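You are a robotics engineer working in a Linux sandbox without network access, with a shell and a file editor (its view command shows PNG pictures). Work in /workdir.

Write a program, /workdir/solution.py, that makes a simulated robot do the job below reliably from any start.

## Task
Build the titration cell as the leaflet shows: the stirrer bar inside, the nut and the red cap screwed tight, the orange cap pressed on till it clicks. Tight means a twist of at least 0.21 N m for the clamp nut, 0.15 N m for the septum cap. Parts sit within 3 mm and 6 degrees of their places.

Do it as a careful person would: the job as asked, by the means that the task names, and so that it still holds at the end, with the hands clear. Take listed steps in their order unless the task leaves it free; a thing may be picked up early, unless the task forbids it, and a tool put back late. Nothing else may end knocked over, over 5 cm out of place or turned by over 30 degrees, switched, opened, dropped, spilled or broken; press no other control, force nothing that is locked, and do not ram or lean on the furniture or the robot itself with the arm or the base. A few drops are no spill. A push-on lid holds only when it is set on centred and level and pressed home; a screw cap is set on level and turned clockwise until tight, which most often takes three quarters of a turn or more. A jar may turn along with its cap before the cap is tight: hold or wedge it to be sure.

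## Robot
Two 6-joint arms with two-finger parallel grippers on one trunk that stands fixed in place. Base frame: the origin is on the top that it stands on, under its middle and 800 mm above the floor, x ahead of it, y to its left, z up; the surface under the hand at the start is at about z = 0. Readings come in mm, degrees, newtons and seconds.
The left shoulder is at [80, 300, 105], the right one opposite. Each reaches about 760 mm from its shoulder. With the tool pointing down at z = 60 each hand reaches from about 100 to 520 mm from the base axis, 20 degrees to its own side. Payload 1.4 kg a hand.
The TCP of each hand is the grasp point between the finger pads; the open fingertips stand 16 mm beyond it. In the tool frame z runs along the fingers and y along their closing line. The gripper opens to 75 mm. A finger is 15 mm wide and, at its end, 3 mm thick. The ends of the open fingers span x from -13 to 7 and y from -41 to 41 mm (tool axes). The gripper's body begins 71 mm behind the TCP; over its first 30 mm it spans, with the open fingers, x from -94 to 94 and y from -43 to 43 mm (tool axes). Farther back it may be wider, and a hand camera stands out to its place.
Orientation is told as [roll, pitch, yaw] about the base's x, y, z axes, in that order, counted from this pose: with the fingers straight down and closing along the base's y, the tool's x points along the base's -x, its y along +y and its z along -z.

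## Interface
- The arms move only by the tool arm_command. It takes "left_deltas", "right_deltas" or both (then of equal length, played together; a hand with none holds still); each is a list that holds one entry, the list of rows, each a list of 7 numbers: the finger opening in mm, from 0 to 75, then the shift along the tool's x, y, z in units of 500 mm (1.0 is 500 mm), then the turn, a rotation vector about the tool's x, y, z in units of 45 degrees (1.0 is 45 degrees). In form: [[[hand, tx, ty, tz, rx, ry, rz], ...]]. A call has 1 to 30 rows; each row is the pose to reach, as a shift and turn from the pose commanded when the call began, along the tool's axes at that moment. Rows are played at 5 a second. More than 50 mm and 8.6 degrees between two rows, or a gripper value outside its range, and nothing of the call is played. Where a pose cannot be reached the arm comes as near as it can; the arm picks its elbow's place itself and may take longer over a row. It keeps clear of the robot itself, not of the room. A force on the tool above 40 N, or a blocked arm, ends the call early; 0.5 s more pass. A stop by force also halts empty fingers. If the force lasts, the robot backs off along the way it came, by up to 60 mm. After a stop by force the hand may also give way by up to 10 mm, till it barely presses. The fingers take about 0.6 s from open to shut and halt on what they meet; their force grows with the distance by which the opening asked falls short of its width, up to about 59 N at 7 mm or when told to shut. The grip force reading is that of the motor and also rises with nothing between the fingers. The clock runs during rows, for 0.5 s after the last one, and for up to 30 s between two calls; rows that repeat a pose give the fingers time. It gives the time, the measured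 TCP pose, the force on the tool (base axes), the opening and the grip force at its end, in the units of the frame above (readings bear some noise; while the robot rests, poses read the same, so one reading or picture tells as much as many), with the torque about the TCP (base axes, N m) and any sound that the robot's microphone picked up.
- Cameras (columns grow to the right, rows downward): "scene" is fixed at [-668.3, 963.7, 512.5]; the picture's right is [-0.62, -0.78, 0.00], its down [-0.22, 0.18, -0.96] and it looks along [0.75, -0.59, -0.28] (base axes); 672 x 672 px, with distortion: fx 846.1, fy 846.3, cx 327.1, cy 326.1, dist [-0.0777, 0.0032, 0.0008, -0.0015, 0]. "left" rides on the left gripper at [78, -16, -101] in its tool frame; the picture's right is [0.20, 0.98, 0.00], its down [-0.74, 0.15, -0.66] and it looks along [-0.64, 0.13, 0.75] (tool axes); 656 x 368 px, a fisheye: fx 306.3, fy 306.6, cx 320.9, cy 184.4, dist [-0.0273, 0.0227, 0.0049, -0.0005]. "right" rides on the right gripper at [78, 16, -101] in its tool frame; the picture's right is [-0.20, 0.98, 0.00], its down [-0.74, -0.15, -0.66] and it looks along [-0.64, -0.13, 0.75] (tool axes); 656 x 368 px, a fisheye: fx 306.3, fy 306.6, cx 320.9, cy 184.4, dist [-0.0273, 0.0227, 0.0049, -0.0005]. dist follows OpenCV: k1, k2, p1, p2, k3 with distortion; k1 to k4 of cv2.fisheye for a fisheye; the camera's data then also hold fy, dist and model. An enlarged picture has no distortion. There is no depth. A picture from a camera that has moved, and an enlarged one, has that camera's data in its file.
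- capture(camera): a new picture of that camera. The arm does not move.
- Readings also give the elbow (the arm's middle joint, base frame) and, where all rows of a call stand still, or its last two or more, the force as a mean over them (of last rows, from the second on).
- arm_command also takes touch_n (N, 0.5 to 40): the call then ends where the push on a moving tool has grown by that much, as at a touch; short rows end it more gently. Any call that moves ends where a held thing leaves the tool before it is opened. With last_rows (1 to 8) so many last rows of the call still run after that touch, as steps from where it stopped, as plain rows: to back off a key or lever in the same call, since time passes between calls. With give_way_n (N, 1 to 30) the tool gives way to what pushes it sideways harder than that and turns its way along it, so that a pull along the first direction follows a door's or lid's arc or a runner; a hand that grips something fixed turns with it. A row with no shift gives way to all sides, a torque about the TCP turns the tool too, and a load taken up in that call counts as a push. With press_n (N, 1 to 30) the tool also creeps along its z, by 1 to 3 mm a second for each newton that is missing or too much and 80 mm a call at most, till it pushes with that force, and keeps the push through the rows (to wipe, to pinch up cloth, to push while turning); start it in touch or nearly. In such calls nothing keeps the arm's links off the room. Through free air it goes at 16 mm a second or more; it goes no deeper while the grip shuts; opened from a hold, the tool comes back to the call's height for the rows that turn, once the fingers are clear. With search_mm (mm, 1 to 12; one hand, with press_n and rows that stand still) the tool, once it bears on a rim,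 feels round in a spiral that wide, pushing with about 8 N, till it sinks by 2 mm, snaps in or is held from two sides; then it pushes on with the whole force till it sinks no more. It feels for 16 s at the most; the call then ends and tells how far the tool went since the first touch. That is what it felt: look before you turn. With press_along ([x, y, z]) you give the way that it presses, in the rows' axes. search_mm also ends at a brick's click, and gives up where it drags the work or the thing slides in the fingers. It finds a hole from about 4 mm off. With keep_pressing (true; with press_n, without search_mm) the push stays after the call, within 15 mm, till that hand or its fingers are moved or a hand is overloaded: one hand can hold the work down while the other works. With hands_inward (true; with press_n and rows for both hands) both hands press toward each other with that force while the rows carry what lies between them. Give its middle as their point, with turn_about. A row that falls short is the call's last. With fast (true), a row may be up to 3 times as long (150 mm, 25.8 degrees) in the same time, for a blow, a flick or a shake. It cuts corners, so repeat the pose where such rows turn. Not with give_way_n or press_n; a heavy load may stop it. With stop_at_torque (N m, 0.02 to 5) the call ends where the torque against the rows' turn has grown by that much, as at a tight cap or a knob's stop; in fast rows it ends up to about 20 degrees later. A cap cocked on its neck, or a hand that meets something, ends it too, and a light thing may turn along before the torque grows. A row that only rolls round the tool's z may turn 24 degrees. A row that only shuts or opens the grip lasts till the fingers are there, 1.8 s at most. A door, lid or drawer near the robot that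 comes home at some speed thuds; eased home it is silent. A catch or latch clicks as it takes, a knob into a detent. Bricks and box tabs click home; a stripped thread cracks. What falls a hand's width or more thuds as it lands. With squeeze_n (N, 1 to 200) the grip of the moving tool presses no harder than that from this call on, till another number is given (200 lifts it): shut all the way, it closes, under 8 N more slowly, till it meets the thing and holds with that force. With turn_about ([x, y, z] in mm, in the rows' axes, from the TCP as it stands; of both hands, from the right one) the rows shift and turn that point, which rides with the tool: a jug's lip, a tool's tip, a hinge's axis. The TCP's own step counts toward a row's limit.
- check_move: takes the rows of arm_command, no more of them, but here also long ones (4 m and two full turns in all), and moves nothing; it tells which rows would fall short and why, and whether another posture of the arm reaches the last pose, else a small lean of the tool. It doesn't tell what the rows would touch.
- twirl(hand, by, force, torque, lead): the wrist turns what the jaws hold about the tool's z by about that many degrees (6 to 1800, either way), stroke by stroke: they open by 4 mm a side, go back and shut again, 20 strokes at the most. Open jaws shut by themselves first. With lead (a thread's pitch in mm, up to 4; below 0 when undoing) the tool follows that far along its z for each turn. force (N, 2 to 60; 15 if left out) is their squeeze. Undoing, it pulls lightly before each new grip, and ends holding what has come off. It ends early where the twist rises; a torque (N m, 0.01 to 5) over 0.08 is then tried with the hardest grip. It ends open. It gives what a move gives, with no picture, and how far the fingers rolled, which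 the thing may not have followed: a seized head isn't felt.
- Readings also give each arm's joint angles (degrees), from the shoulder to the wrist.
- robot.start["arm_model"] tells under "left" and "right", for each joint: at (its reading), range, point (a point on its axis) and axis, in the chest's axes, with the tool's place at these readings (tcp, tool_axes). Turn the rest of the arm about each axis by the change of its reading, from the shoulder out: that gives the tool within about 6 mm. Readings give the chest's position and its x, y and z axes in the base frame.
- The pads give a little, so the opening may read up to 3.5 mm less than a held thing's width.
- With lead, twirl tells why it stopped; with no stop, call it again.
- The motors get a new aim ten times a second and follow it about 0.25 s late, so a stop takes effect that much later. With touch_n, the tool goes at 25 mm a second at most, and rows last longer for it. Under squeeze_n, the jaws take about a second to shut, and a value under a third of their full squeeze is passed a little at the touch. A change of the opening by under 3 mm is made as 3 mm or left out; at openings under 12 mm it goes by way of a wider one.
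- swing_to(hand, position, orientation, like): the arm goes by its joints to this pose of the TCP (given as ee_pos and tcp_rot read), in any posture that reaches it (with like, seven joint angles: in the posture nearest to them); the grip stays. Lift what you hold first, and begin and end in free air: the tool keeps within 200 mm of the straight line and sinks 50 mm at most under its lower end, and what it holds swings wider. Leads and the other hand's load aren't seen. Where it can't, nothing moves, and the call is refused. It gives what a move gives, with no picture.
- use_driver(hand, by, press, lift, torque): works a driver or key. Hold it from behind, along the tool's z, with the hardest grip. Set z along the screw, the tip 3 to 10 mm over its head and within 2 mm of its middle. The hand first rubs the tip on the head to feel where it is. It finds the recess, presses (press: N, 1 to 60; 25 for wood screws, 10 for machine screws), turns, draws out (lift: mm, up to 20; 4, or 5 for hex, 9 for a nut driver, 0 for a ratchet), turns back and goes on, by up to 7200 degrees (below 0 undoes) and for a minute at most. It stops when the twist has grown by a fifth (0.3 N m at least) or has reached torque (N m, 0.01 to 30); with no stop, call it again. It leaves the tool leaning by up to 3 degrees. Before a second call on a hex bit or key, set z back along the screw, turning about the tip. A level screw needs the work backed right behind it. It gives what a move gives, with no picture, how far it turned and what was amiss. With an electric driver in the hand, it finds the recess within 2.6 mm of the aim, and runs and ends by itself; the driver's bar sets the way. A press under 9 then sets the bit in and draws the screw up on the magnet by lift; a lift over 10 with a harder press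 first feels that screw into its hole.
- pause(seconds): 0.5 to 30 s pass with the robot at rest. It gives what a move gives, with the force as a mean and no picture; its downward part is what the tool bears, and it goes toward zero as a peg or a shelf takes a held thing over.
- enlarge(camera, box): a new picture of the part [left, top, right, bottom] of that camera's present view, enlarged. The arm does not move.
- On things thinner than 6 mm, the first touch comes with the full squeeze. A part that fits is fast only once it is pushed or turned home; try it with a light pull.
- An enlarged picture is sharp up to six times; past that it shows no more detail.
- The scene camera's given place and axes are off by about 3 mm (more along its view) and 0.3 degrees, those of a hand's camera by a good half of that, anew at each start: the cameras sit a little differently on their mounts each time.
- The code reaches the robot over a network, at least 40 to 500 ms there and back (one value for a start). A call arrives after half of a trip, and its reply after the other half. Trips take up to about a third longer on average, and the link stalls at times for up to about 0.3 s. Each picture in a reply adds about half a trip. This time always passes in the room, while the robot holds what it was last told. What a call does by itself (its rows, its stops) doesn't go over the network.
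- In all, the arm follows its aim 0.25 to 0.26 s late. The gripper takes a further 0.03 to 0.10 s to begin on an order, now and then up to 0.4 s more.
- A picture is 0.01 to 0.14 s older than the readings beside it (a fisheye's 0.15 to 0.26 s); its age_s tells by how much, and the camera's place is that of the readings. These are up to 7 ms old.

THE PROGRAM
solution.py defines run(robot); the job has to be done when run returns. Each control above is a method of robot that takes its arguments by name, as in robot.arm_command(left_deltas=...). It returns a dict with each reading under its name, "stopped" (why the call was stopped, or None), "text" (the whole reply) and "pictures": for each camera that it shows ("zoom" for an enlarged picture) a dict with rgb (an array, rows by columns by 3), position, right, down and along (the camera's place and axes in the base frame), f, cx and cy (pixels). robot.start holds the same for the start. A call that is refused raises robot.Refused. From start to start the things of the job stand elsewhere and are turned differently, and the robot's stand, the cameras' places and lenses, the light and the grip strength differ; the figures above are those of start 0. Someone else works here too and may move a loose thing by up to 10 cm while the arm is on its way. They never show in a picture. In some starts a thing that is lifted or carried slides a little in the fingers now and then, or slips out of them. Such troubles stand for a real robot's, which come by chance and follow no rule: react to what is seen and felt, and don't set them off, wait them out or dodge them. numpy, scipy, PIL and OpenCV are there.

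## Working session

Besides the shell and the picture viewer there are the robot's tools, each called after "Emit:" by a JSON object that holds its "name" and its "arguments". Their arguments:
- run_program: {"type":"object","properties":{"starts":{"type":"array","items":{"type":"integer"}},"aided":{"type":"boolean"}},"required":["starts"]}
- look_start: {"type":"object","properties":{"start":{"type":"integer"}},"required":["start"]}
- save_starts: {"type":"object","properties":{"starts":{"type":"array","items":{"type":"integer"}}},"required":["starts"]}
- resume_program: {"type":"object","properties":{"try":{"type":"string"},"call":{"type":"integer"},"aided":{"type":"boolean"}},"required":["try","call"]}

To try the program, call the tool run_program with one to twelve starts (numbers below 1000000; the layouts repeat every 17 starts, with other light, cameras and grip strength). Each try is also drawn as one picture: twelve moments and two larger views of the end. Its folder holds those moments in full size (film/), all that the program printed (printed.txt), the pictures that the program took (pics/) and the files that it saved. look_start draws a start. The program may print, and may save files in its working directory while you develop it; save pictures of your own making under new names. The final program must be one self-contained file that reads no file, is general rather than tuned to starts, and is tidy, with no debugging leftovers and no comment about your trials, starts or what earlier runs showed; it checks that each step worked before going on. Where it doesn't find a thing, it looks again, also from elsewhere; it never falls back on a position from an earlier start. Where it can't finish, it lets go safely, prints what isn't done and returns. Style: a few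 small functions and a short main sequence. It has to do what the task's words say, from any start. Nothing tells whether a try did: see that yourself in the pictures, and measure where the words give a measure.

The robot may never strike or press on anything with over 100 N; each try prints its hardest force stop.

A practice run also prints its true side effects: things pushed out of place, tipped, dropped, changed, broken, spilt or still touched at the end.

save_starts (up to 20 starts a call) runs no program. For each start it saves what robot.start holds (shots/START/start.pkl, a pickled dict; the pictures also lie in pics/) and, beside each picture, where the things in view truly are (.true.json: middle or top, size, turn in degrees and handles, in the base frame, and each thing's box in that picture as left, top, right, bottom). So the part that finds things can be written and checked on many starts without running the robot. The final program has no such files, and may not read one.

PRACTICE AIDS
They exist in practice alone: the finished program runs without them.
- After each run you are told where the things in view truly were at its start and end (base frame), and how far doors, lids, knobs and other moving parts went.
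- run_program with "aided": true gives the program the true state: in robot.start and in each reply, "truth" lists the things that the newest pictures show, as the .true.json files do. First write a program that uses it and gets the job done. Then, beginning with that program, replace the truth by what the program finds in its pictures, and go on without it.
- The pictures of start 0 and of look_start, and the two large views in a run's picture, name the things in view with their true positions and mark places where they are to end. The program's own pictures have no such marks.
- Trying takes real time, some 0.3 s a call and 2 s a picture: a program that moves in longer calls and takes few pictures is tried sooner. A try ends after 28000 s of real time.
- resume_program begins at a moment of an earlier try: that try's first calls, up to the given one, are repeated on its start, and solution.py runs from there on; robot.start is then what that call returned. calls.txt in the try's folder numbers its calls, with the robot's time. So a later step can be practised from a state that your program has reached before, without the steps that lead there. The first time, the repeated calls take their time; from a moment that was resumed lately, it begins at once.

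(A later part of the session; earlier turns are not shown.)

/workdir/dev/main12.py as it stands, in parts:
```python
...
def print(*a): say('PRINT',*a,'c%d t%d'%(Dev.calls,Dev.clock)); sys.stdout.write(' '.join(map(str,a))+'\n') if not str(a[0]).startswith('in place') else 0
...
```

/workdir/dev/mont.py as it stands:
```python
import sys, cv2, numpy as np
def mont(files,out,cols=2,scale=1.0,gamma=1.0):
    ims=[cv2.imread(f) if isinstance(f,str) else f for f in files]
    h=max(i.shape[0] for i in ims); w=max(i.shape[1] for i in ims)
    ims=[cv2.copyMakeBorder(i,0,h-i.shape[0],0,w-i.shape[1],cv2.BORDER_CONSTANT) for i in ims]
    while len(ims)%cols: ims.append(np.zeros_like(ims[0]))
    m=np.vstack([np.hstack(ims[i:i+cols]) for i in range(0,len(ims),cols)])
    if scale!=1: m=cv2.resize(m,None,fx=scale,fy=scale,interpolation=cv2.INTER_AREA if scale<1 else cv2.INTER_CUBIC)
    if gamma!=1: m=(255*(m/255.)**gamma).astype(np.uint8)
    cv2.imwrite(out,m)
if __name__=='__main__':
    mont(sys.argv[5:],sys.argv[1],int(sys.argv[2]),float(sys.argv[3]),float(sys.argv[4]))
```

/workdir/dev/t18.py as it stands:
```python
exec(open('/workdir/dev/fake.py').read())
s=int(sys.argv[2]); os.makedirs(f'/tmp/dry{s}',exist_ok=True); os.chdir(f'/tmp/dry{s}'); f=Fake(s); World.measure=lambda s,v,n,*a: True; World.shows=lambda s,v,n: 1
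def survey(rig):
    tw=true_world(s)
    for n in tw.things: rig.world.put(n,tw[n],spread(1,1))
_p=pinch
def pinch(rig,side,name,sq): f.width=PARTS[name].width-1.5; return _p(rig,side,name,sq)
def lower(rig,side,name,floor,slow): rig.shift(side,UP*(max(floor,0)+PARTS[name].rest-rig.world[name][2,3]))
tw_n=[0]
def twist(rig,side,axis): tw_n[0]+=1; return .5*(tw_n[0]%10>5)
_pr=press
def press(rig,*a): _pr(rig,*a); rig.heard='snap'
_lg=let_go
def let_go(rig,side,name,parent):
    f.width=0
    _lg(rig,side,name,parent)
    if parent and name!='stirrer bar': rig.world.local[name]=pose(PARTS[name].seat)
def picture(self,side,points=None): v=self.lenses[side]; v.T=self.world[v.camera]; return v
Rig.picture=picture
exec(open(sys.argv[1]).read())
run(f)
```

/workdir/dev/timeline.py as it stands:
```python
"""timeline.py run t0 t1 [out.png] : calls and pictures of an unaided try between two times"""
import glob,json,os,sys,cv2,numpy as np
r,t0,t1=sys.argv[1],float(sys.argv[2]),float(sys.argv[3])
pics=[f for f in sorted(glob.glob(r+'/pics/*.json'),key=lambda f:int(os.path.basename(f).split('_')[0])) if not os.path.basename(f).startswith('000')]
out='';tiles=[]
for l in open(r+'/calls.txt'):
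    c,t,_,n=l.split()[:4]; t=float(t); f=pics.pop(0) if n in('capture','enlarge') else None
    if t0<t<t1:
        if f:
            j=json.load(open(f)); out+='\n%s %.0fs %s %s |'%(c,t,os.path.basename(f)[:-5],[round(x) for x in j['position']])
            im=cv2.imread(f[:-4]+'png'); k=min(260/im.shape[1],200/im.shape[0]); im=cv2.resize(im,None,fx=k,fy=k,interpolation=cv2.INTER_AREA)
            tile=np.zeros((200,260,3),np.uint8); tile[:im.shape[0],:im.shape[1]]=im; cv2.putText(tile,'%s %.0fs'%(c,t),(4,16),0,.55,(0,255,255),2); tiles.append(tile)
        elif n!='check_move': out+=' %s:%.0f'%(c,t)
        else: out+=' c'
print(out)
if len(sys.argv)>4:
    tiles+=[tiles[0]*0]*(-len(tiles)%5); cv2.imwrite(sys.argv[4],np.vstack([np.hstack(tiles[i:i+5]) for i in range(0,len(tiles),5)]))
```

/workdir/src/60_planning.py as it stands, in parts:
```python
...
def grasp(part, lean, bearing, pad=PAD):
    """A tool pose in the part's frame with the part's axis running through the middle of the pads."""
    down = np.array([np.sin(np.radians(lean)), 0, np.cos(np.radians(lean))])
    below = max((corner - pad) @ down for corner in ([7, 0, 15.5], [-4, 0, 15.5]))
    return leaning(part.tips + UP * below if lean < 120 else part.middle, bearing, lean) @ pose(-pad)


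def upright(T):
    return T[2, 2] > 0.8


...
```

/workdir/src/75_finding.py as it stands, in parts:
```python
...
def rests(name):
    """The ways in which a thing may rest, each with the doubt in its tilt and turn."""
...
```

View /tmp/a.png

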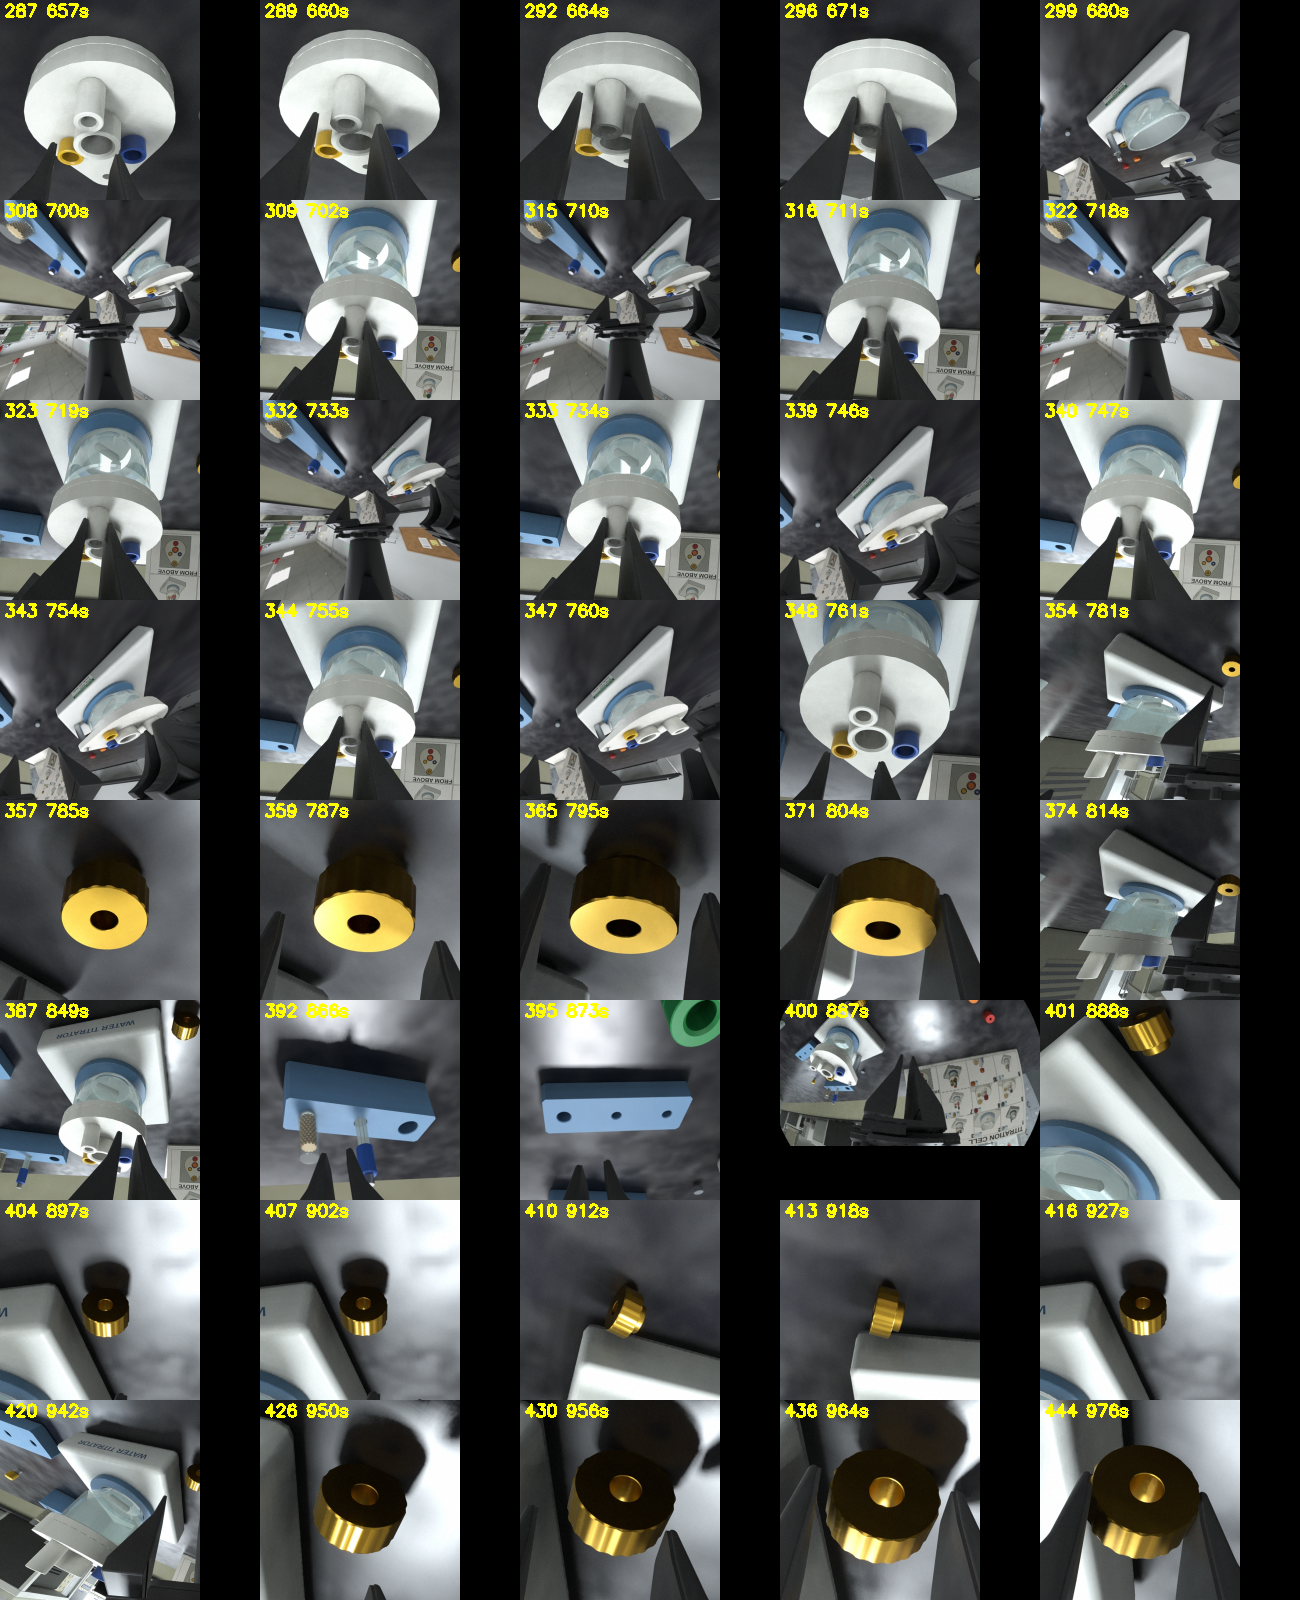

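```bash
cd /workdir; python3 dev/timeline.py runs/032_start322 975 1400 /tmp/a.png | cut -c1-140
```

```text
 443:976
444 976s 497_zoom [118, 143, 135] | c 446:979 447:981 448:983 c 450:989 451:991 c 453:1001 454:1002
455 1002s 508_zoom [44, 106, 203] | c 457:1011 458:1012 c 460:1020
461 1021s 514_zoom [262, -130, 232] | c 463:1028
464 1028s 518_zoom [104, -337, 217] | c 466:1034
467 1034s 521_zoom [52, -247, 217] | c 469:1041 c 471:1049
472 1050s 526_left [113, 241, 261] |
473 1051s 527_zoom [113, 241, 260] | c 475:1060
476 1060s 530_left [325, 249, 212] |
477 1062s 531_zoom [325, 249, 212] | c 479:1072 480:1076
481 1077s 535_left [80, 45, 219] |
482 1078s 536_zoom [80, 45, 219] | c 484:1086
485 1086s 540_zoom [78, 337, 213] | c 487:1092
488 1092s 543_zoom [42, 306, 208] | c 490:1098
491 1098s 546_zoom [76, 349, 207] | c 493:1106
494 1106s 549_zoom [21, 257, 210] | c 496:1114
497 1114s 552_zoom [75, 340, 208] | 498:1119 c 500:1127 501:1132 502:1133 503:1134 504:1136 505:1137 506:1139
507 1139s 562_zoom [176, 102, 137] | 508:1141 509:1142
510 1143s 566_zoom [176, 100, 108] | 511:1145
512 1145s 568_zoom [177, 100, 93] | 513:1147 514:1150
515 1150s 571_zoom [176, 101, 128] | c 517:1159 c 519:1167 520:1171 521:1172 522:1174 523:1175 524:1176 525:1178
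526 1178s 582_zoom [118, -105, 229] |
527 1180s 583_zoom [265, 99, 246] | 528:1182 529:1184 530:1185 531:1187 532:1188
533 1188s 589_zoom [118, -104, 229] |
534 1189s 590_zoom [264, 100, 238] | 535:1191 536:1192 537:1194 538:1195 539:1197
540 1197s 596_zoom [118, -104, 229] |
541 1198s 597_zoom [264, 102, 239] | 542:1200 543:1201 544:1203 545:1204 546:1206 547:1208 548:1209
549 1209s 606_zoom [118, -104, 229] |
550 1210s 607_zoom [265, 100, 222] | 551:1214 552:1216 553:1217
554 1217s 611_zoom [118, -104, 229] |
555 1218s 612_zoom [264, 101, 222] | 556:1222 557:1223
558 1223s 615_zoom [118, -104, 229] |
559 1225s 616_zoom [265, 101, 247] | 560:1228 561:1229 562:1231 563:1232 564:1234
565 1234s 622_zoom [118, -104, 229] |
566 1235s 623_zoom [265, 100, 236] | 567:1236 568:1238 569:1239 570:1241 571:1242
572 1242s 629_zoom [118, -104, 229] |
573 1243s 630_zoom [264, 101, 239] | 574:1245 575:1247 576:1248 577:1249 578:1251 579:1253 580:1255 581:1256
582 1256s 639_zoom [118, -104, 229] |
583 1257s 640_zoom [264, 100, 223] | 584:1261 585:1263 586:1264
587 1264s 645_zoom [118, -104, 229] |
588 1265s 646_zoom [264, 100, 223] | 589:1269 590:1270 591:1271 592:1273 593:1274 594:1276
595 1276s 653_zoom [118, -104, 229] |
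596 1278s 654_zoom [265, 99, 245] | 597:1281 598:1282 599:1284 600:1285
601 1285s 659_zoom [118, -104, 229] |
602 1286s 660_zoom [265, 100, 239] | 603:1288 604:1290 605:1291
606 1291s 664_zoom [118, -104, 229] |
607 1292s 665_zoom [265, 101, 240] | 608:1294 609:1296 610:1297 611:1298 612:1300 613:1302 614:1304 615:1305 616:1306
617 1307s 675_zoom [118, -104, 229] |
618 1308s 676_zoom [266, 101, 224] | 619:1311 620:1313 621:1314
622 1314s 680_zoom [118, -104, 229] |
623 1315s 681_zoom [266, 102, 223] | 624:1319 625:1320 626:1322
627 1322s 685_zoom [118, -104, 229] |
628 1324s 686_zoom [265, 100, 248] | 629:1326 630:1328 631:1329 632:1331 633:1332
634 1332s 693_zoom [118, -104, 228] |
635 1333s 694_zoom [265, 101, 239] | 636:1335
637 1335s 696_zoom [118, -104, 228] |
638 1336s 697_zoom [264, 100, 239] | 639:1338 640:1339 641:1341 642:1342 643:1344 644:1346 645:1348 646:1349
647 1349s 706_zoom [118, -104, 228] |
648 1350s 707_zoom [265, 99, 224] | 649:1354 650:1356 651:1357
652 1357s 711_zoom [118, -104, 228] |
653 1358s 712_zoom [265, 100, 224] | 654:1362 655:1364 c 657:1372 658:1374 659:1376 660:1379 c 662:1386 c 664:1394
665 1394s 724_zoom [177, 106, 134] | 666:1396 667:1398 668:1399
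```

View /tmp/a.png

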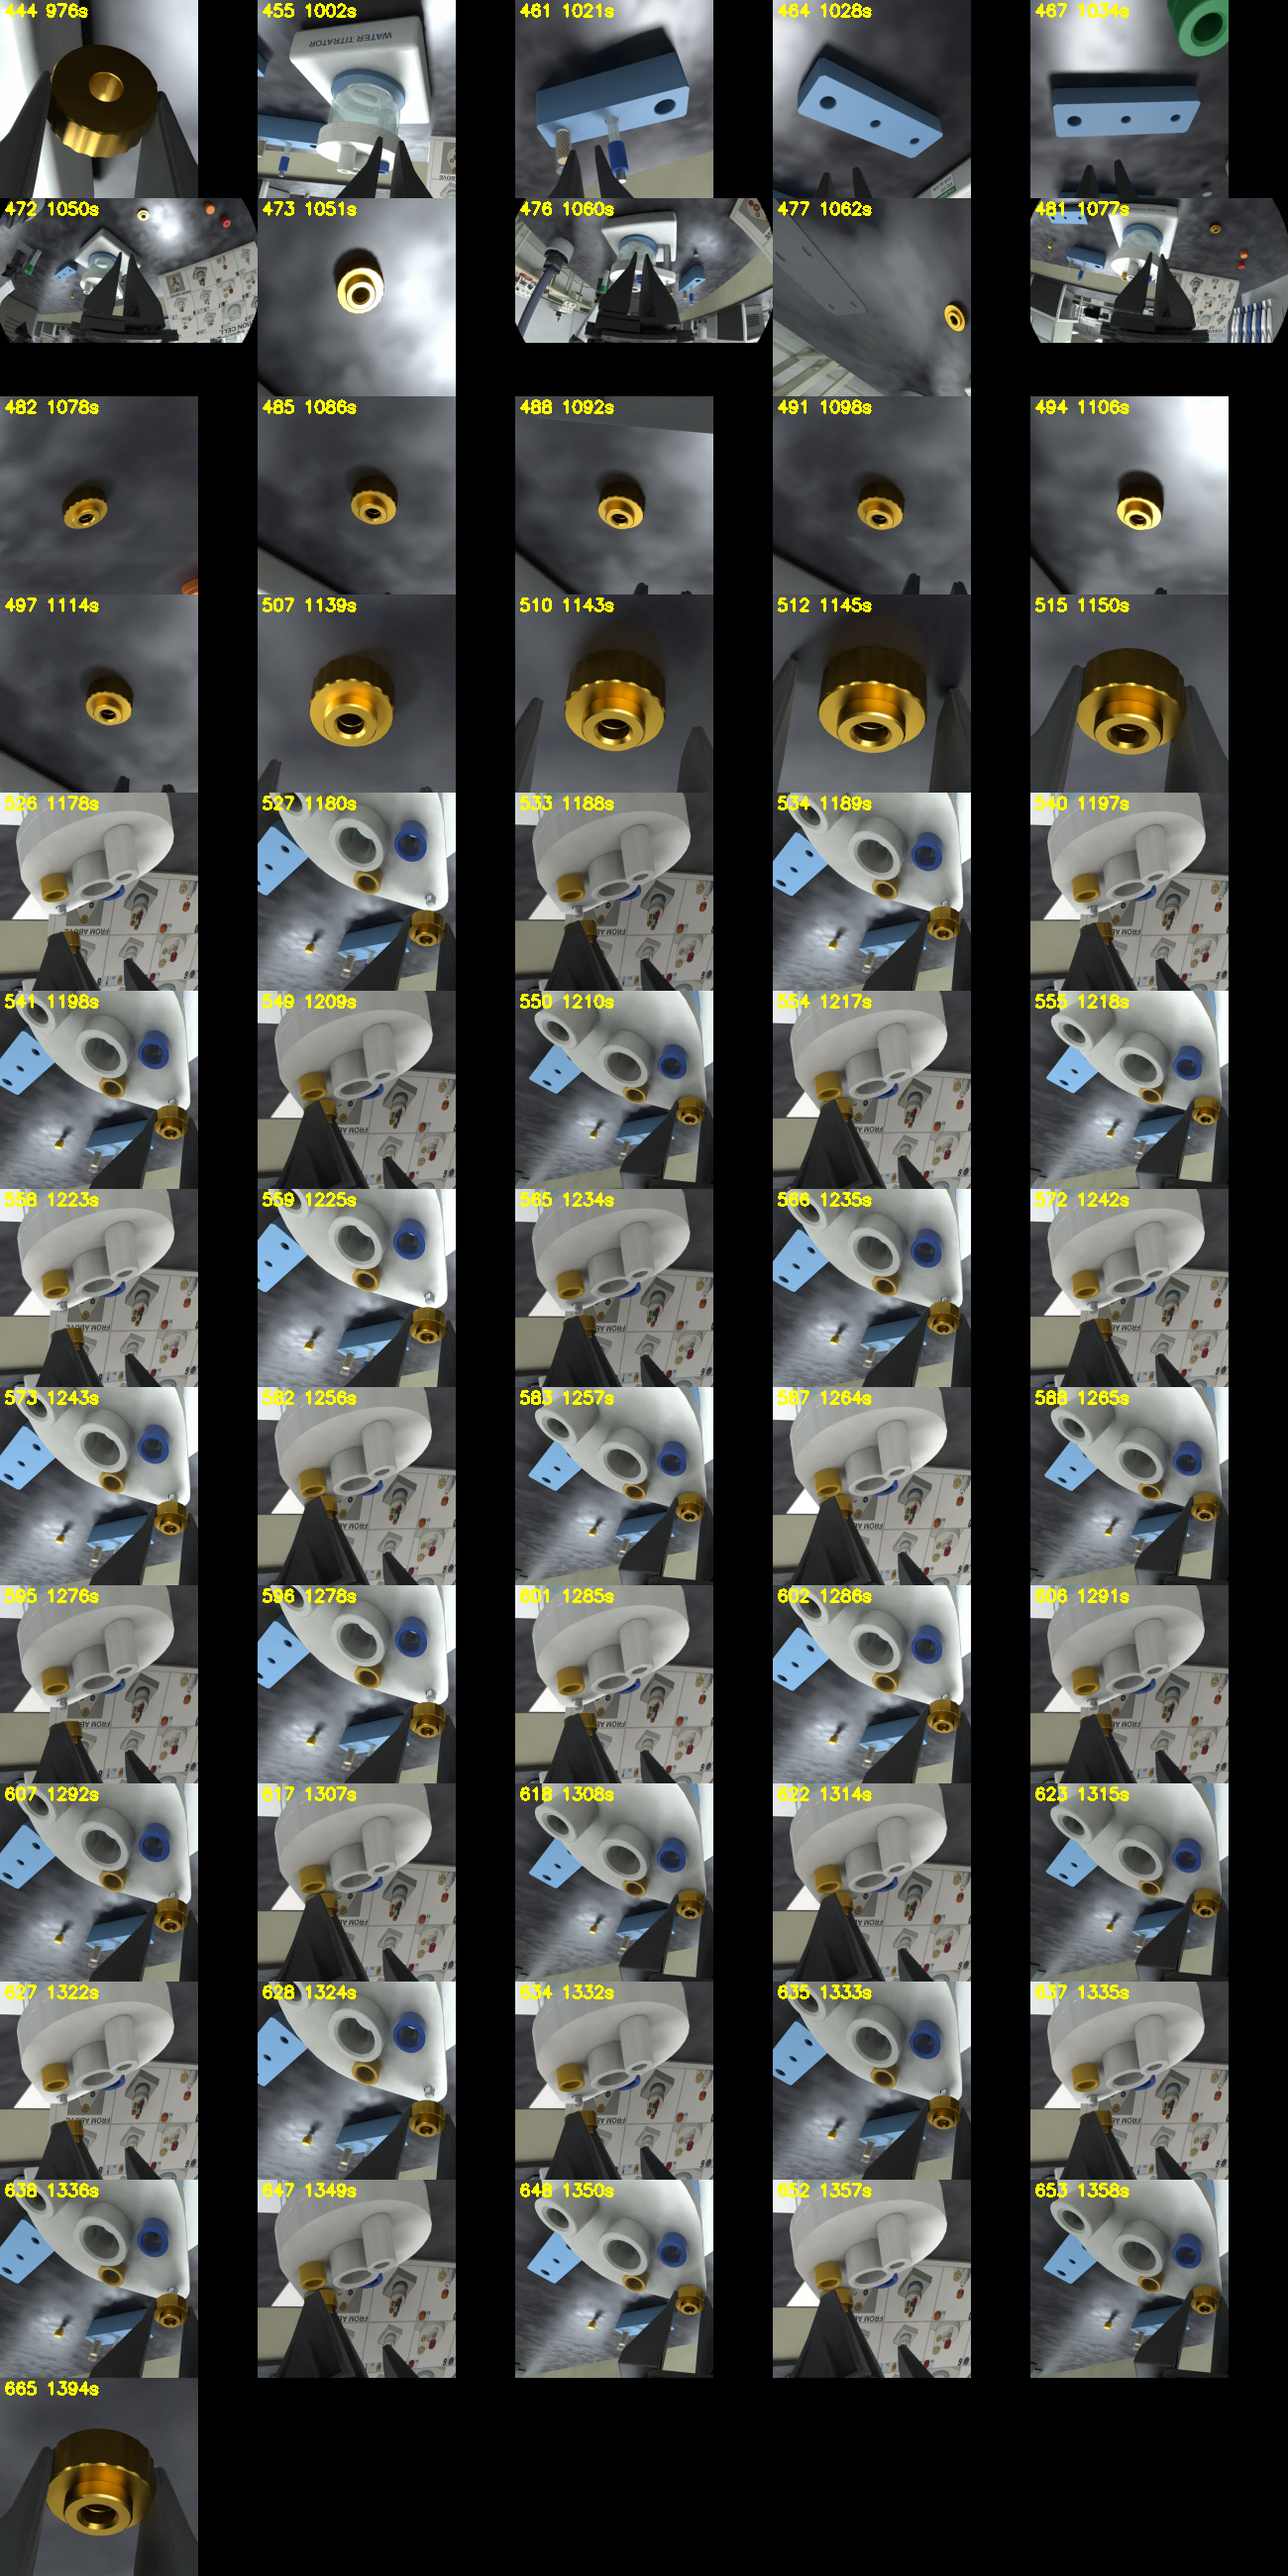

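```bash
cd /workdir
python3 dev/timeline.py runs/032_start327 1560 2100 /tmp/a.png | cut -c1-110 | tail -n 48; python3 -c "
import cv2; im=cv2.imread('/tmp/a.png'); print(im.shape); cv2.imwrite('/tmp/a.png',cv2.resize(im,None,fx=.75,fy=.75,interpolation=cv2.INTER_AREA))"
```

```text
 700:1560 701:1562 702:1563 703:1565 704:1567 705:1569 706:1570
707 1571s 770_zoom [80, 114, 254] |
708 1572s 771_zoom [211, -73, 232] | 709:1576 710:1578
711 1578s 774_zoom [79, 114, 254] |
712 1579s 775_zoom [211, -72, 232] | 713:1584 714:1586
715 1586s 778_zoom [79, 114, 254] |
716 1587s 779_zoom [211, -73, 232] | 717:1590 718:1592
719 1593s 782_zoom [79, 114, 254] |
720 1594s 783_zoom [209, -75, 268] | c 722:1608 723:1610 724:1612 c 726:1619 727:1620 728:1622 729:1623 730:16
732 1626s 795_zoom [233, 62, 126] | 733:1629 734:1630 735:1632 736:1633 737:1635
738 1635s 801_zoom [234, 62, 103] | 739:1637 740:1639 741:1640 742:1642 743:1643
744 1643s 807_zoom [234, 61, 90] | 745:1645 746:1647 747:1648 748:1650 749:1651 750:1654
751 1654s 815_zoom [234, 61, 123] | c 753:1663 c 755:1670 756:1671 757:1673 758:1674 759:1676 760:1677
761 1678s 825_zoom [391, 243, 252] |
762 1680s 826_zoom [234, -105, 262] | 763:1683 764:1684
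765 1684s 829_zoom [391, 242, 252] |
766 1686s 830_zoom [234, -105, 254] |
767 1687s 831_zoom [391, 242, 253] |
768 1688s 832_zoom [234, -105, 254] | 769:1691 770:1692 771:1694 772:1695 773:1696 774:1699 775:1701 776:1703 
778 1705s 842_zoom [391, 242, 253] |
779 1706s 843_zoom [234, -104, 236] | c 781:1714 782:1716 783:1720 784:1722 785:1728
786 1728s 850_zoom [336, -134, 233] | 787:1731 788:1732 789:1734 790:1735 791:1737 792:1739 793:1746 794:1748 
796 1754s 861_zoom [333, -137, 240] | 797:1757 798:1758 799:1761 800:1767 801:1769 802:1775
803 1775s 868_zoom [335, -135, 235] | 804:1779 805:1786 806:1788 807:1793
808 1794s 873_zoom [334, -134, 235] | 809:1796 810:1798 811:1799 812:1801 813:1802 814:1805 815:1811 816:1813 
818 1819s 883_zoom [333, -137, 238] | 819:1822 820:1823 821:1824 822:1826 823:1828 824:1830 825:1836 826:1838 
828 1844s 894_zoom [334, -136, 234] | 829:1847 830:1848 831:1850 832:1851 833:1853 834:1856 835:1860 836:1861 
838 1864s 904_zoom [247, -119, 232] | 839:1866 840:1868 841:1869 842:1871 843:1872 844:1874 845:1876 846:1877 
854 1889s 920_zoom [233, -113, 270] | 855:1898 c 857:1906 858:1907 859:1908
860 1909s 926_zoom [122, -223, 170] | 861:1911
862 1912s 928_zoom [122, -225, 144] | 863:1914
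864 1914s 930_zoom [123, -225, 132] | 865:1916 866:1917 867:1918 868:1920 869:1922 870:1924 871:1926
872 1927s 939_zoom [121, -225, 165] | c 874:1936 875:1939 876:1941 877:1943 878:1946 c 880:1951 c 882:1962 883
884 1964s 951_zoom [60, 79, 203] | c 886:1973 887:1974 c 889:1983
890 1984s 957_zoom [153, -207, 234] | c 892:1992
893 1992s 960_zoom [150, -373, 211] | c 895:2000
896 2001s 963_zoom [40, -247, 215] | c 898:2009
899 2009s 966_right [191, -338, 253] |
900 2010s 967_zoom [191, -338, 253] | c 902:2019
903 2019s 970_zoom [314, -114, 205] | c 905:2027
906 2027s 974_zoom [407, -336, 203] | c 908:2036
909 2036s 977_zoom [311, -115, 200] | c 911:2045
912 2045s 980_zoom [363, -184, 268] | c 914:2053
915 2053s 983_zoom [353, -399, 252] | 916:2067 917:2069 918:2071 c 920:2077 c 922:2088 923:2089
924 2090s 992_zoom [60, 76, 203] | c 926:2099 927:2100
(1800, 1300, 3)
```

View /tmp/a.png

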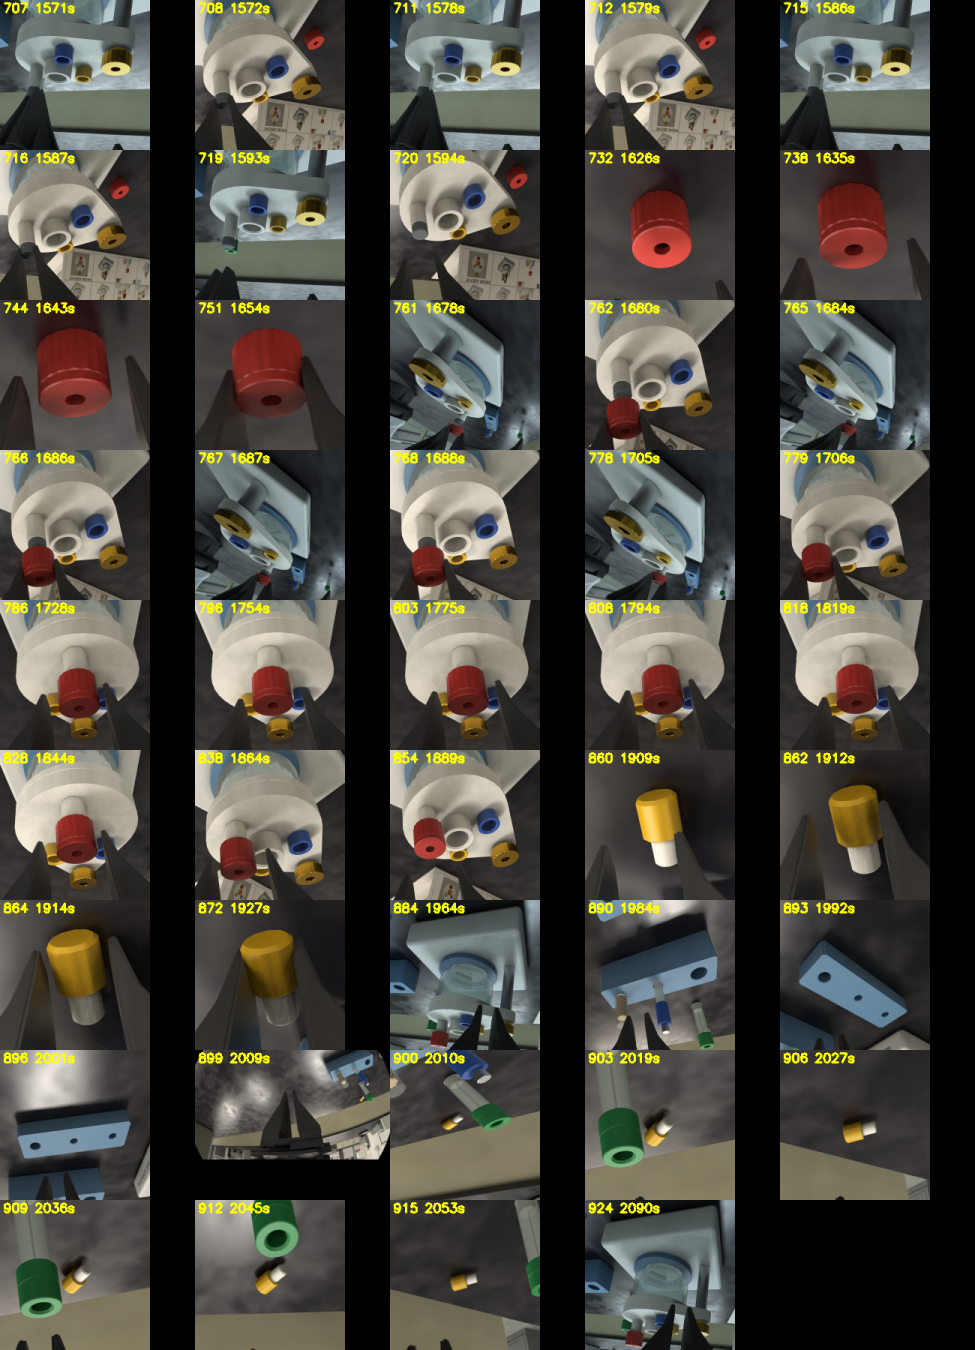

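```bash
cd /workdir; cp -r src dev/src_v2
cat dev/lib.py | head -80; cat dev/devtools.py | head -120; cat dev/main12.py; cat dev/main13.py
```

```text
import glob, json, pickle, sys
sys.path.insert(0,'/workdir/dev')
for _f in sorted(glob.glob('/workdir/src/*.py')):
    exec(compile(open(_f).read(),_f,'exec'))
exec(compile(open('/workdir/dev/devtools.py').read(),'devtools','exec'))
from mont import mont
np.set_printoptions(precision=2,suppress=True,linewidth=160)
def loadpic(stem):
    p=json.load(open(stem+'.json')); p['rgb']=cv2.imread(stem+'.png')[:,:,::-1].copy(); return p
def shape_report(items,solids,blur=0.3,free=(1,1,1,1),minn=15):
    """items: [(view,T)] -> per circle / wall least-squares corrections"""
    acc={}
    for view,T in items:
        eye=carry(inv(T),view.eye); scale=view.scale(T[:3,3]); R=T[:3,:3]
        for si,s in enumerate(solids):
            for gi,(p,al,out) in enumerate(s.edges(eye,max(0.7,3/scale))):
                P=carry(T,p); uv=view.project(P); keep=view.inside(uv)
                keep[keep]=~hidden(view.eye,carry(T,p+.2*out)[keep],[(solids,T)]+view.screens)
                if keep.sum()<1: continue
                p,al,P,uv,out=p[keep],al[keep],P[keep],uv[keep],out[keep]
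                nr=unit(view.project(P+.1*al@R.T)-uv)[:,::-1]*[1,-1]; sg=max(blur*scale,.9)
                off,cl=view.crossings(uv,nr,int(3*sg)+1); pull=cl*np.exp(-.5*(off/sg)**2)
                j=pull.argmax(1); ii=np.arange(len(j)); miss=off[ii,j]; w=pull[ii,j]
                a=np.einsum('nij,nj->ni',view.slopes(P),nr)@R
                if isinstance(s,Lathe):
                    rad=unit((p-s.at)*[1,1,0]); key=(si,'c',*s.profile[s.corners[gi]]) if gi<len(s.corners) else (si,'w',round(float(norm((p-s.at)[:,:2],axis=1).mean()),1),round(float(p[:,2].mean())))
                else: continue
                J=np.c_[(a*rad).sum(1),a[:,2],a[:,0],a[:,1]]*free
                acc.setdefault(key,[]).append(np.c_[J,miss,w])
    for key in sorted(acc):
        A=np.vstack(acc[key]); J,m,w=A[:,:4],A[:,4],A[:,5]
        if len(A)<minn: continue
        x=np.linalg.solve(J.T@(J*w[:,None])+np.eye(4)*30,J.T@(w*m))
        print(key[0],key[1],'%5.1f %5.1f'%key[2:],'n%5d found %.2f'%(len(A),w.mean()),'dr,dz,dx,dy',x.round(2))
EXTRA={0:{'stirrer bar':(400,-80)},4:{'stirrer bar':(430,-330)},7:{'stirrer bar':(400,-250)},8:{'septum':(400,-380)}}
def true_world(s):
    from lay import layout
    w=World(pickle.load(open(f'/workdir/shots/{s%17}/start.pkl','rb')))
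    for t in layout(s).values(): w.put(*truth_pose(t),spread(1,1))
    for n,p in EXTRA.get(s%17,{}).items(): w.put(n,pose([*p,0]),spread(1,1))
    return w
def replay(run,i):
    """world and view of debug picture i"""
    d=pickle.load(open(f'{run}/dbg/{i:03d}.pkl','rb')); w=World(pickle.load(open(f'{run}/start.pkl','rb')))
    w.__dict__.update(d['state']); v=View({**d['lens'],'rgb':cv2.imread(f'{run}/dbg/{i:03d}.png')[:,:,::-1].copy()},d['camera']); v.T=w[v.camera]; v.truth=d['truth']
    return w,v
def heading(v): return np.degrees(np.arctan2(v[1], v[0]))


# ---- development only
import json, pickle, sys, time, os
np.set_printoptions(precision=1,suppress=True,linewidth=200)
LONG={'titration stand':'stand','cell lid':'lid','blue indicator electrode':'blue electrode','green generator electrode':'green electrode','septum cap':'red cap','drying tube cap':'orange cap'}
def truth_pose(t):
    n=LONG.get(t['name'],t['name']); off={'stand':9.7,'lid':16}.get(n,0); h=t['size'][2]
    return n,pose(t['centre'])@spin(t['yaw'])@pose(R=rot([t['tilt'],0,0]))@pose([0,-off,-h/2 if t['tilt'] else t['foot_top_z'][0]-t['centre'][2]])
def overlay(view,bodies,k=1,step=1.0,im=None):
    if im is None: im=cv2.resize(view.rgb[:,:,::-1].copy(),None,fx=k,fy=k,interpolation=cv2.INTER_CUBIC)
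    for solids,T in bodies:
        _,uv,_=view.outline(solids,T,max(step,6/k/view.scale(T[:3,3])))
        for u,v in uv: cv2.circle(im,(int(((u+.5)*k-.5)*16),int(((v+.5)*k-.5)*16)),10,(255,0,255),-1,cv2.LINE_AA,4)
    return im
class Dev:
    n=0; clock=0; calls=0; truth={}; known={}; quiet=False; verbose=True; log=None
import builtins
def say(*a): builtins.print(*a,file=Dev.log,flush=True)
class Spy:
    def __init__(s,r): s.r=r; s.start=r.start; s.Refused=r.Refused
    def __getattr__(s,k):
        def f(**kw):
            r=getattr(s.r,k)(**kw); Dev.calls+=1
            if k!='check_move': Dev.truth={LONG.get(t['name'],t['name']):t for t in r.get('truth',[])}
            Dev.known.update(Dev.truth); Dev.clock=r.get('clock',Dev.clock)
            ex=[l for l in r['text'].split('\n') if not l.startswith(('left_','right_','chest','clock','left joints','right joints','stops so far','head pan'))]
            if k=='arm_command':
                with open('trace.pkl','ab') as fh: pickle.dump((Dev.calls,kw,{a:b for a,b in r.items() if a not in('pictures','text')}),fh)
            if k=='arm_command' and ex: say('   !',Dev.calls,ex)
            if k=='check_move' and 'short' in r['text']: say('   ?',Dev.calls,r['text'][:200])
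            return r
        return f
def instrument(robot):
    Dev.log=open('log.txt','w'); os.makedirs('dbg',exist_ok=True)
    pic,match,learn=Rig.picture,World.match,World.learn
    def picture(self,side,points=None):
        v=pic(self,side,points); Dev.n+=1; v.id=Dev.n; v.im=v.rgb[:,:,::-1].copy()
        w=self.world; state=dict(flaws=w.flaws,read=w.read,opening=w.opening,parent=w.parent,local=w.local,P=w.P.astype(np.float64))
        cv2.imwrite('dbg/%03d.png'%v.id,v.im)
        pickle.dump(dict(state=state,lens={k:x for k,x in v.lens.items() if k!='rgb'},camera=v.camera,truth=Dev.truth,call=Dev.calls),open('dbg/%03d.pkl'%v.id,'wb'))
        return v
    def m(self,view,name,*a,**k):
        share,les=match(self,view,name,*a,**k)
        if Dev.quiet: return share,les
        if les is not None:
            T=nudged(self[name],les[2])
            if share>SEEN*0.6: overlay(view,[(PARTS[name].solids,T)],im=view.im); cv2.imwrite('dbg/%03d.jpg'%view.id,view.im)
            t=Dev.truth.get(name); err=(carry(self[name],PARTS[name].middle*[0,1,1])-t['centre']) if t else ''
            say('  p%d %s %s %.2f'%(view.id,view.camera[0],name,share),les[2],'chi %.0f'%(les[2]@np.linalg.solve(les[1],les[2])),'est-true',err,t['tilt'] if t else '')
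        else: say('  p%d %s %s none'%(view.id,view.camera[0],name))
        return share,les
    Rig.picture,World.match=picture,m
    ident=recognise
    def identify_(world,view,name,spot):
        Dev.quiet=True; ident(world,view,name,spot); Dev.quiet=False; t=Dev.known.get(name); ok=world.knows(name)
        if ok or t and norm(spot[:2]-t['centre'][:2])<30: say('  i%d %s %s'%(view.id,name,'FOUND' if ok else 'no'),spot.round(),t['centre'] if t else '')
        if ok: overlay(view,[(PARTS[name].solids,world[name])],im=view.im); cv2.imwrite('dbg/%03d.jpg'%view.id,view.im)
    globals()['recognise']=identify_
    pickle.dump({k:v for k,v in robot.start.items()},open('start.pkl','wb'))
    return Spy(robot)
def status(rig,side,name,tag=''):
    if not rig.world.knows(name) or not rig.world.knows(PARTS[name].host): return
    w=rig.world; r=rig.reply; S=seat_pose(w,name); T=w[name]
    say(' ',tag,'c%d'%Dev.calls,'off seat',T[:3,3]-S[:3,3],'tilt %.1f'%angle(T[:3,2],S[:3,2]),'lag',gap(w.read[side],rig.aim[side]),'F',r[side+'_wrist_force'],r[side+'_torque'],'q4 %.0f'%r[side+'_joint angles'][4] if side+'_joint angles' in r else '','g',r[side+'_opening'])
def aided_start(rig):
    w=rig.world
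    for t in rig.robot.start['truth']:
        n,T=truth_pose(t); w.put(n,T,spread((.5,.5,.2),(.2,.2,1) if upright(T) else 2))
    for side in SIDES: rig.shift(side,UP*15); rig.park(side)
    for side in SIDES:
        eyes=[]
        for k in range(2):
            g=viewpoint(w,side,carry(w['stand'],PARTS['stand'].hull[::5]),300,[robot_cloud(w,other(side),w[other(side)])],eyes,'stand')
            rig.travel(side,g); rig.look(side,['stand']); eyes.append(w[side+' camera'][:3,3])
        rig.park(side); say(side,w.flaws[side])
def errors(w):
    mid=lambda T,n: carry(T,PARTS[n].middle); c=np.median([mid(w[n],n)-mid(truth_pose(Dev.known[n])[1],n) for n in w.things if n in Dev.known],0); out='common %s'%c.round()
    for n,p in PARTS.items():
        if n not in w.things: out+=' MISSING:'+n; continue
        if n not in Dev.known: out+=' ?'+n; continue
        T=truth_pose(Dev.known[n])[1]; e=carry(w[n],p.middle)-carry(T,p.middle)-c; a=abs(angle(w[n][:3,2],UP)-Dev.known[n]['tilt']) if p.round else abs(gap(w[n],T)[5])
        out+=' %s:%.0f'%(n[:3],norm(e)) if norm(e)<9 and a<6 else ' BAD:%s%s/%.0f'%(n,e.round(),a)
    return out
_run=run
def wrap_log(fn,after=None,before=None):
    f=globals()[fn]
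    def g(*a,**k):
        if before: before(*a)
        r=f(*a,**k)
        if after: after(r,*a)
        return r
    globals()[fn]=g
def print(*a): say('PRINT',*a,'c%d t%d'%(Dev.calls,Dev.clock)); sys.stdout.write(' '.join(map(str,a))+'\n') if not str(a[0]).startswith('in place') else 0
def st(tag): return lambda r,rig,side,name,*a: status(rig,side,name,tag+(' %s'%r if isinstance(r,(bool,np.bool_)) else ' %.2f'%r if isinstance(r,float) else ''))
wrap_log('survey',lambda r,rig: say('SURVEY %d calls %d pics %.0fs'%(Dev.calls,Dev.n,Dev.clock),errors(rig.world)))
wrap_log('install',lambda r,rig,name: say('truth',Dev.truth.get(name),np.array(off_seat(rig.world,name)) if rig.world.knows(name) else ''),lambda rig,name: (say('==',name,'c%d'%Dev.calls),setattr(Dev,'name',name)))
wrap_log('plan_move',lambda r,w,name: say('plan',r[0],'lean %.0f'%angle(r[1][:3,2],-UP),'stop',None if r[3] is None else (r[3][:3,3],r[3][:3,2]),'air',r[2]-PARTS[name].width))
wrap_log('take',lambda r,rig,name: say('held',rig.world.local[name][:3,3],rig.world.local[name][:3,2],rig.reply[r+'_opening']))
wrap_log('bring',lambda r,rig,side,name: say('hands',r[1]))
for fn in ('align','lower','push_home','regrip','tighten'): wrap_log(fn,st(fn))
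wrap_log('press',lambda r,rig,side,p,f: status(rig,side,Dev.name,'pressed %d'%f),lambda rig,side,p,f: status(rig,side,Dev.name,'seen'))
wrap_log('let_go',lambda r,rig,side,name,p: say('let go',name,p,'c%d'%Dev.calls))
wrap_log('inspect',lambda r,rig,name: say('inspect',name,r,'c%d'%Dev.calls))
wrap_log('stroke_range',lambda r,*a: say('range',r))
def _sw(r,rig,side,axis,deg,step):
    if deg<0: say('  turn %.1f did %.1f tw %.2f'%(deg,gap(Dev.before,rig.world[side])[5],twist(rig,side,axis)),r,rig.reply[side+'_wrist_force'],rig.reply[side+'_finger_force'])
wrap_log('swing_hand',_sw,lambda rig,side,*a: setattr(Dev,'before',rig.world[side]))
wrap_log('find_again',lambda r,rig,name,near: say('refound',name,*([rig.world[name][:3,3],rig.world[name][:3,2]] if rig.world.knows(name) else ['NOT']),Dev.known.get(name),'c%d'%Dev.calls))
_play=Rig.play
def play(self,side,poses,rest=0,**o):
    r=_play(self,side,poses,rest,**o)
    if norm(self.reply[side+'_wrist_force'])>9: say('   F',Dev.calls,self.reply[side+'_wrist_force'],'lag',gap(self.world.read[side],self.aim[side]))
    return r
Rig.play=play
def run(robot):
    _run(instrument(robot))
wrap_log('routes',lambda r,w,side,*a: say('   ? no route',side,a[-1],'c%d'%Dev.calls) if not r else 0)
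DROPS={(373,-35):[BAR,'septum','yellow stopper','green electrode'],(194,-93):['clamp nut','red cap','blue electrode',CAP],(327,-81):['lid','yellow stopper','drying tube'],(291,29):['blue electrode','drying tube']}
_take=take; _tighten=tighten
def key(rig):
    c=[t['centre'] for t in rig.robot.start['truth'] if t['name']=='titration stand']
    return min(DROPS,key=lambda k: norm(np.subtract(k,(c or [Dev.known['stand']['centre']])[0][:2])))
def take(rig,name):
    side=_take(rig,name); todo=DROPS[key(rig)]
    if name in todo:
        todo.remove(name); w=rig.world; T=rig.aim[side]; k=-1 if angle(T[:3,2],-UP)>20 else 1
        goal=max((T@pose(R=rot([0,a,0])) for a in (-24,24)),key=lambda G: w.links[side].solve(G)[1][0])
        rig.play(side,line(T,goal,10,4),rest=2); say('DEVDROP',name,w[name][:3,3],w[name][:3,2])
        rig.fingers(side,PARTS[name].width+10); rig.shift(side,UP*25); rig.fingers(side,0)
    return side
def tighten(rig,side,name,room):
    r=_tighten(rig,side,name,room)
    if r and key(rig)==(291,29):
        axis=rig.world[name][:3,3]
        for k in range(40):
            swing_hand(rig,side,axis,-1.0,1); t=twist(rig,side,axis)
            if k%2==0: rig.picture(side); say('OVER',name,k,'%.2f'%t,Dev.truth.get(name,{}).get('yaw'),Dev.truth.get('stand',{}).get('yaw'),rig.heard)
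            if t>1.0 or 'crack' in rig.heard: break
    return r
```

```bash
cd /workdir; cat dev/fake.py; cat dev/t56.py; cat dev/mk.sh; cat dev/dig.sh; grep -n "lying\|\.width\|LEANS" src/*.py | cut -c1-170
```

```text
"""A kinematic stand-in for the robot: catches crashes before a real try."""
exec(open('/workdir/dev/lib.py').read())
from lay import layout
class Fake:
    Refused=RuntimeError
    def __init__(s,n):
        s.start=pickle.load(open(f'/workdir/shots/{n}/start.pkl','rb')); s.start['truth']=list(layout(n).values())
        s.T={h:tool_pose(s.start,h) for h in SIDES}; s.g={h:75 for h in SIDES}; s.width=10
    def reply(s):
        r=dict(text='',stopped=None,truth=[],clock=0)
        for h in SIDES:
            r.update({h+'_ee_pos':s.T[h][:3,3],h+'_tcp_rot':Rotation.from_matrix(s.T[h][:3,:3]@FINGERS_DOWN).as_euler('xyz',degrees=True),h+'_opening':s.g[h],h+'_wrist_force':[0,0,0],h+'_torque':[0,0,0],h+'_finger_force':0})
        return r
    def arm_command(s,**kw):
        for h in SIDES:
            if h+'_deltas' in kw:
                rows=np.array(kw[h+'_deltas'][0]); assert len(rows)<=30; r=rows[-1]
                s.T[h]=s.T[h]@pose(r[1:4]*500,rot(r[4:]*45)); s.g[h]=r[0] if r[0] else s.width
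        return s.reply()
    def check_move(s,**kw): assert 0<len(list(kw.values())[0][0])<=30; return dict(text='ok')
    def enlarge(s,camera,box): return {**s.reply(),'pictures':{'zoom':s.start['pictures'][camera]}}
    def capture(s,camera): return {**s.reply(),'pictures':{camera:s.start['pictures'][camera]}}
"""dry run that logs each travel's least gap, and how many routes there were"""
src=open('/workdir/dev/t18.py').read().replace("run(f)","")
exec(src)
_routes=routes; stats=[]
def routes(w,side,goal,load,rise):
    t=time.time(); r=_routes(w,side,goal,load,rise); stats.append((len(r),time.time()-t))
    if not r: pickle.dump((w.__dict__|{'links':None},side,goal,load),open('/tmp/none_%d_%d.pkl'%(s,len(stats)),'wb'))
    if not r: builtins.print('  none',rise,Dev.name if hasattr(Dev,'name') else '',side,w[side][:3,3],goal[:3,3],sys._getframe(3).f_code.co_name,sys._getframe(4).f_code.co_name)
    return r
run(f); n=np.array(stats)
builtins.print(s,'in place',open('log.txt').read().count('in place'),'travels',len(n),'by count',np.bincount(n[:,0].astype(int)),'time %.2f'%n[:,1].mean(),flush=True)
#!/bin/bash
cd /workdir; cat src/*.py dev/devtools.py "$@" > solution.py; python3 -c "
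import ast;ast.parse(open('solution.py').read())"
#!/bin/bash
for r in "$@"; do L=$r/log.txt; echo "== $r vetoes $(grep -c '   ? ' $L)"; grep -E 'SURVEY|PRINT|   !|refound|inspect.*False|DEVDROP' $L | grep -v 'in place' | grep -v 'torque grew' | cut -c1-150 | head -${N:-14}
grep -E '^range|  turn|tighten' $L | awk '/^range/{printf "%s%s ",$2,$3} /turn/{a=b;b=c;c=$6} /tighten/{printf "%s(%s,%s,%s) ",$2,a,b,c} END{print ""}'; done
src/30_parts.py:20:        self.width, self.tips = grip or (None, None)
src/60_planning.py:5:LEANS = np.array([-110, -100, -85, -70, -60, -45, -25, -12, 0, 8, 16, 22, 28, 34, 40, 46, 52, 60, 70, 80,
src/60_planning.py:95:def lying(part):
src/60_planning.py:96:    return pose(UP * part.width / 2, rot([0, 90, 0])) @ pose(-np.array(part.tips))
src/60_planning.py:108:    return np.array([grasp(part, lean, bearing, pad) for lean in LEANS for bearing in BEARINGS])
src/60_planning.py:114:    scores = room.rate(side, tools, part.width + air, UP * lift_of(name, T), 6 if air >= SLACK else 3)
src/60_planning.py:127:    points = carry(T, part.tips + circle(3) * part.width / 2)
src/60_planning.py:137:    ease = (1 - 0.004 * abs(LEANS - 18)) * (abs(LEANS) <= (80 if seated else 180))
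src/60_planning.py:138:    return scores.reshape(len(SIDES), len(LEANS), -1) * ease[:, None]
src/60_planning.py:154:    return both.max(), list(SIDES)[s], LEANS[k], BEARINGS[b]
src/60_planning.py:184:    radius = norm(carry(np.eye(4) if upright(T) else lying(part), part.hull)[:, :2], axis=1).max()
src/60_planning.py:189:            yield pose(spot) @ spin(turn) @ lying(part)
src/60_planning.py:199:        place = np.stack([place[:, abs(LEANS - lean) >= ASLANT].max(1) for lean in LEANS], 1)
src/60_planning.py:217:    return best[1], inv(world[name]) @ T @ grasp(part, *best[2:], pad), part.width + air, stopover
src/70_rig.py:50:                if self.world.opening[side] < 0.6 * PARTS[name].width - 1:
src/75_finding.py:89:            ([spin(a) @ lying(part) for a in range(0, 360, 15)], (5, 5, 10))]
src/80_skills.py:61:    if abs(rig.fingers(side, 0, squeeze_n=squeeze) - PARTS[name].width + 1.5) > 4:
src/80_skills.py:108:    rig.fingers(side, PARTS[name].width + SLACK, squeeze_n=FIRM)
src/80_skills.py:154:    targets = np.vstack([carry(foot, circle(6) * part.width / 2 + UP * z) for z in (-4, 2, 8, 14)])
src/80_skills.py:287:                      PARTS[name].width + AIRS[0], -UP * off_seat(world, name)[1]) for way in (-1, 1)]
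src/80_skills.py:309:    rig.fingers(side, PARTS[name].width + AIRS[0])
```

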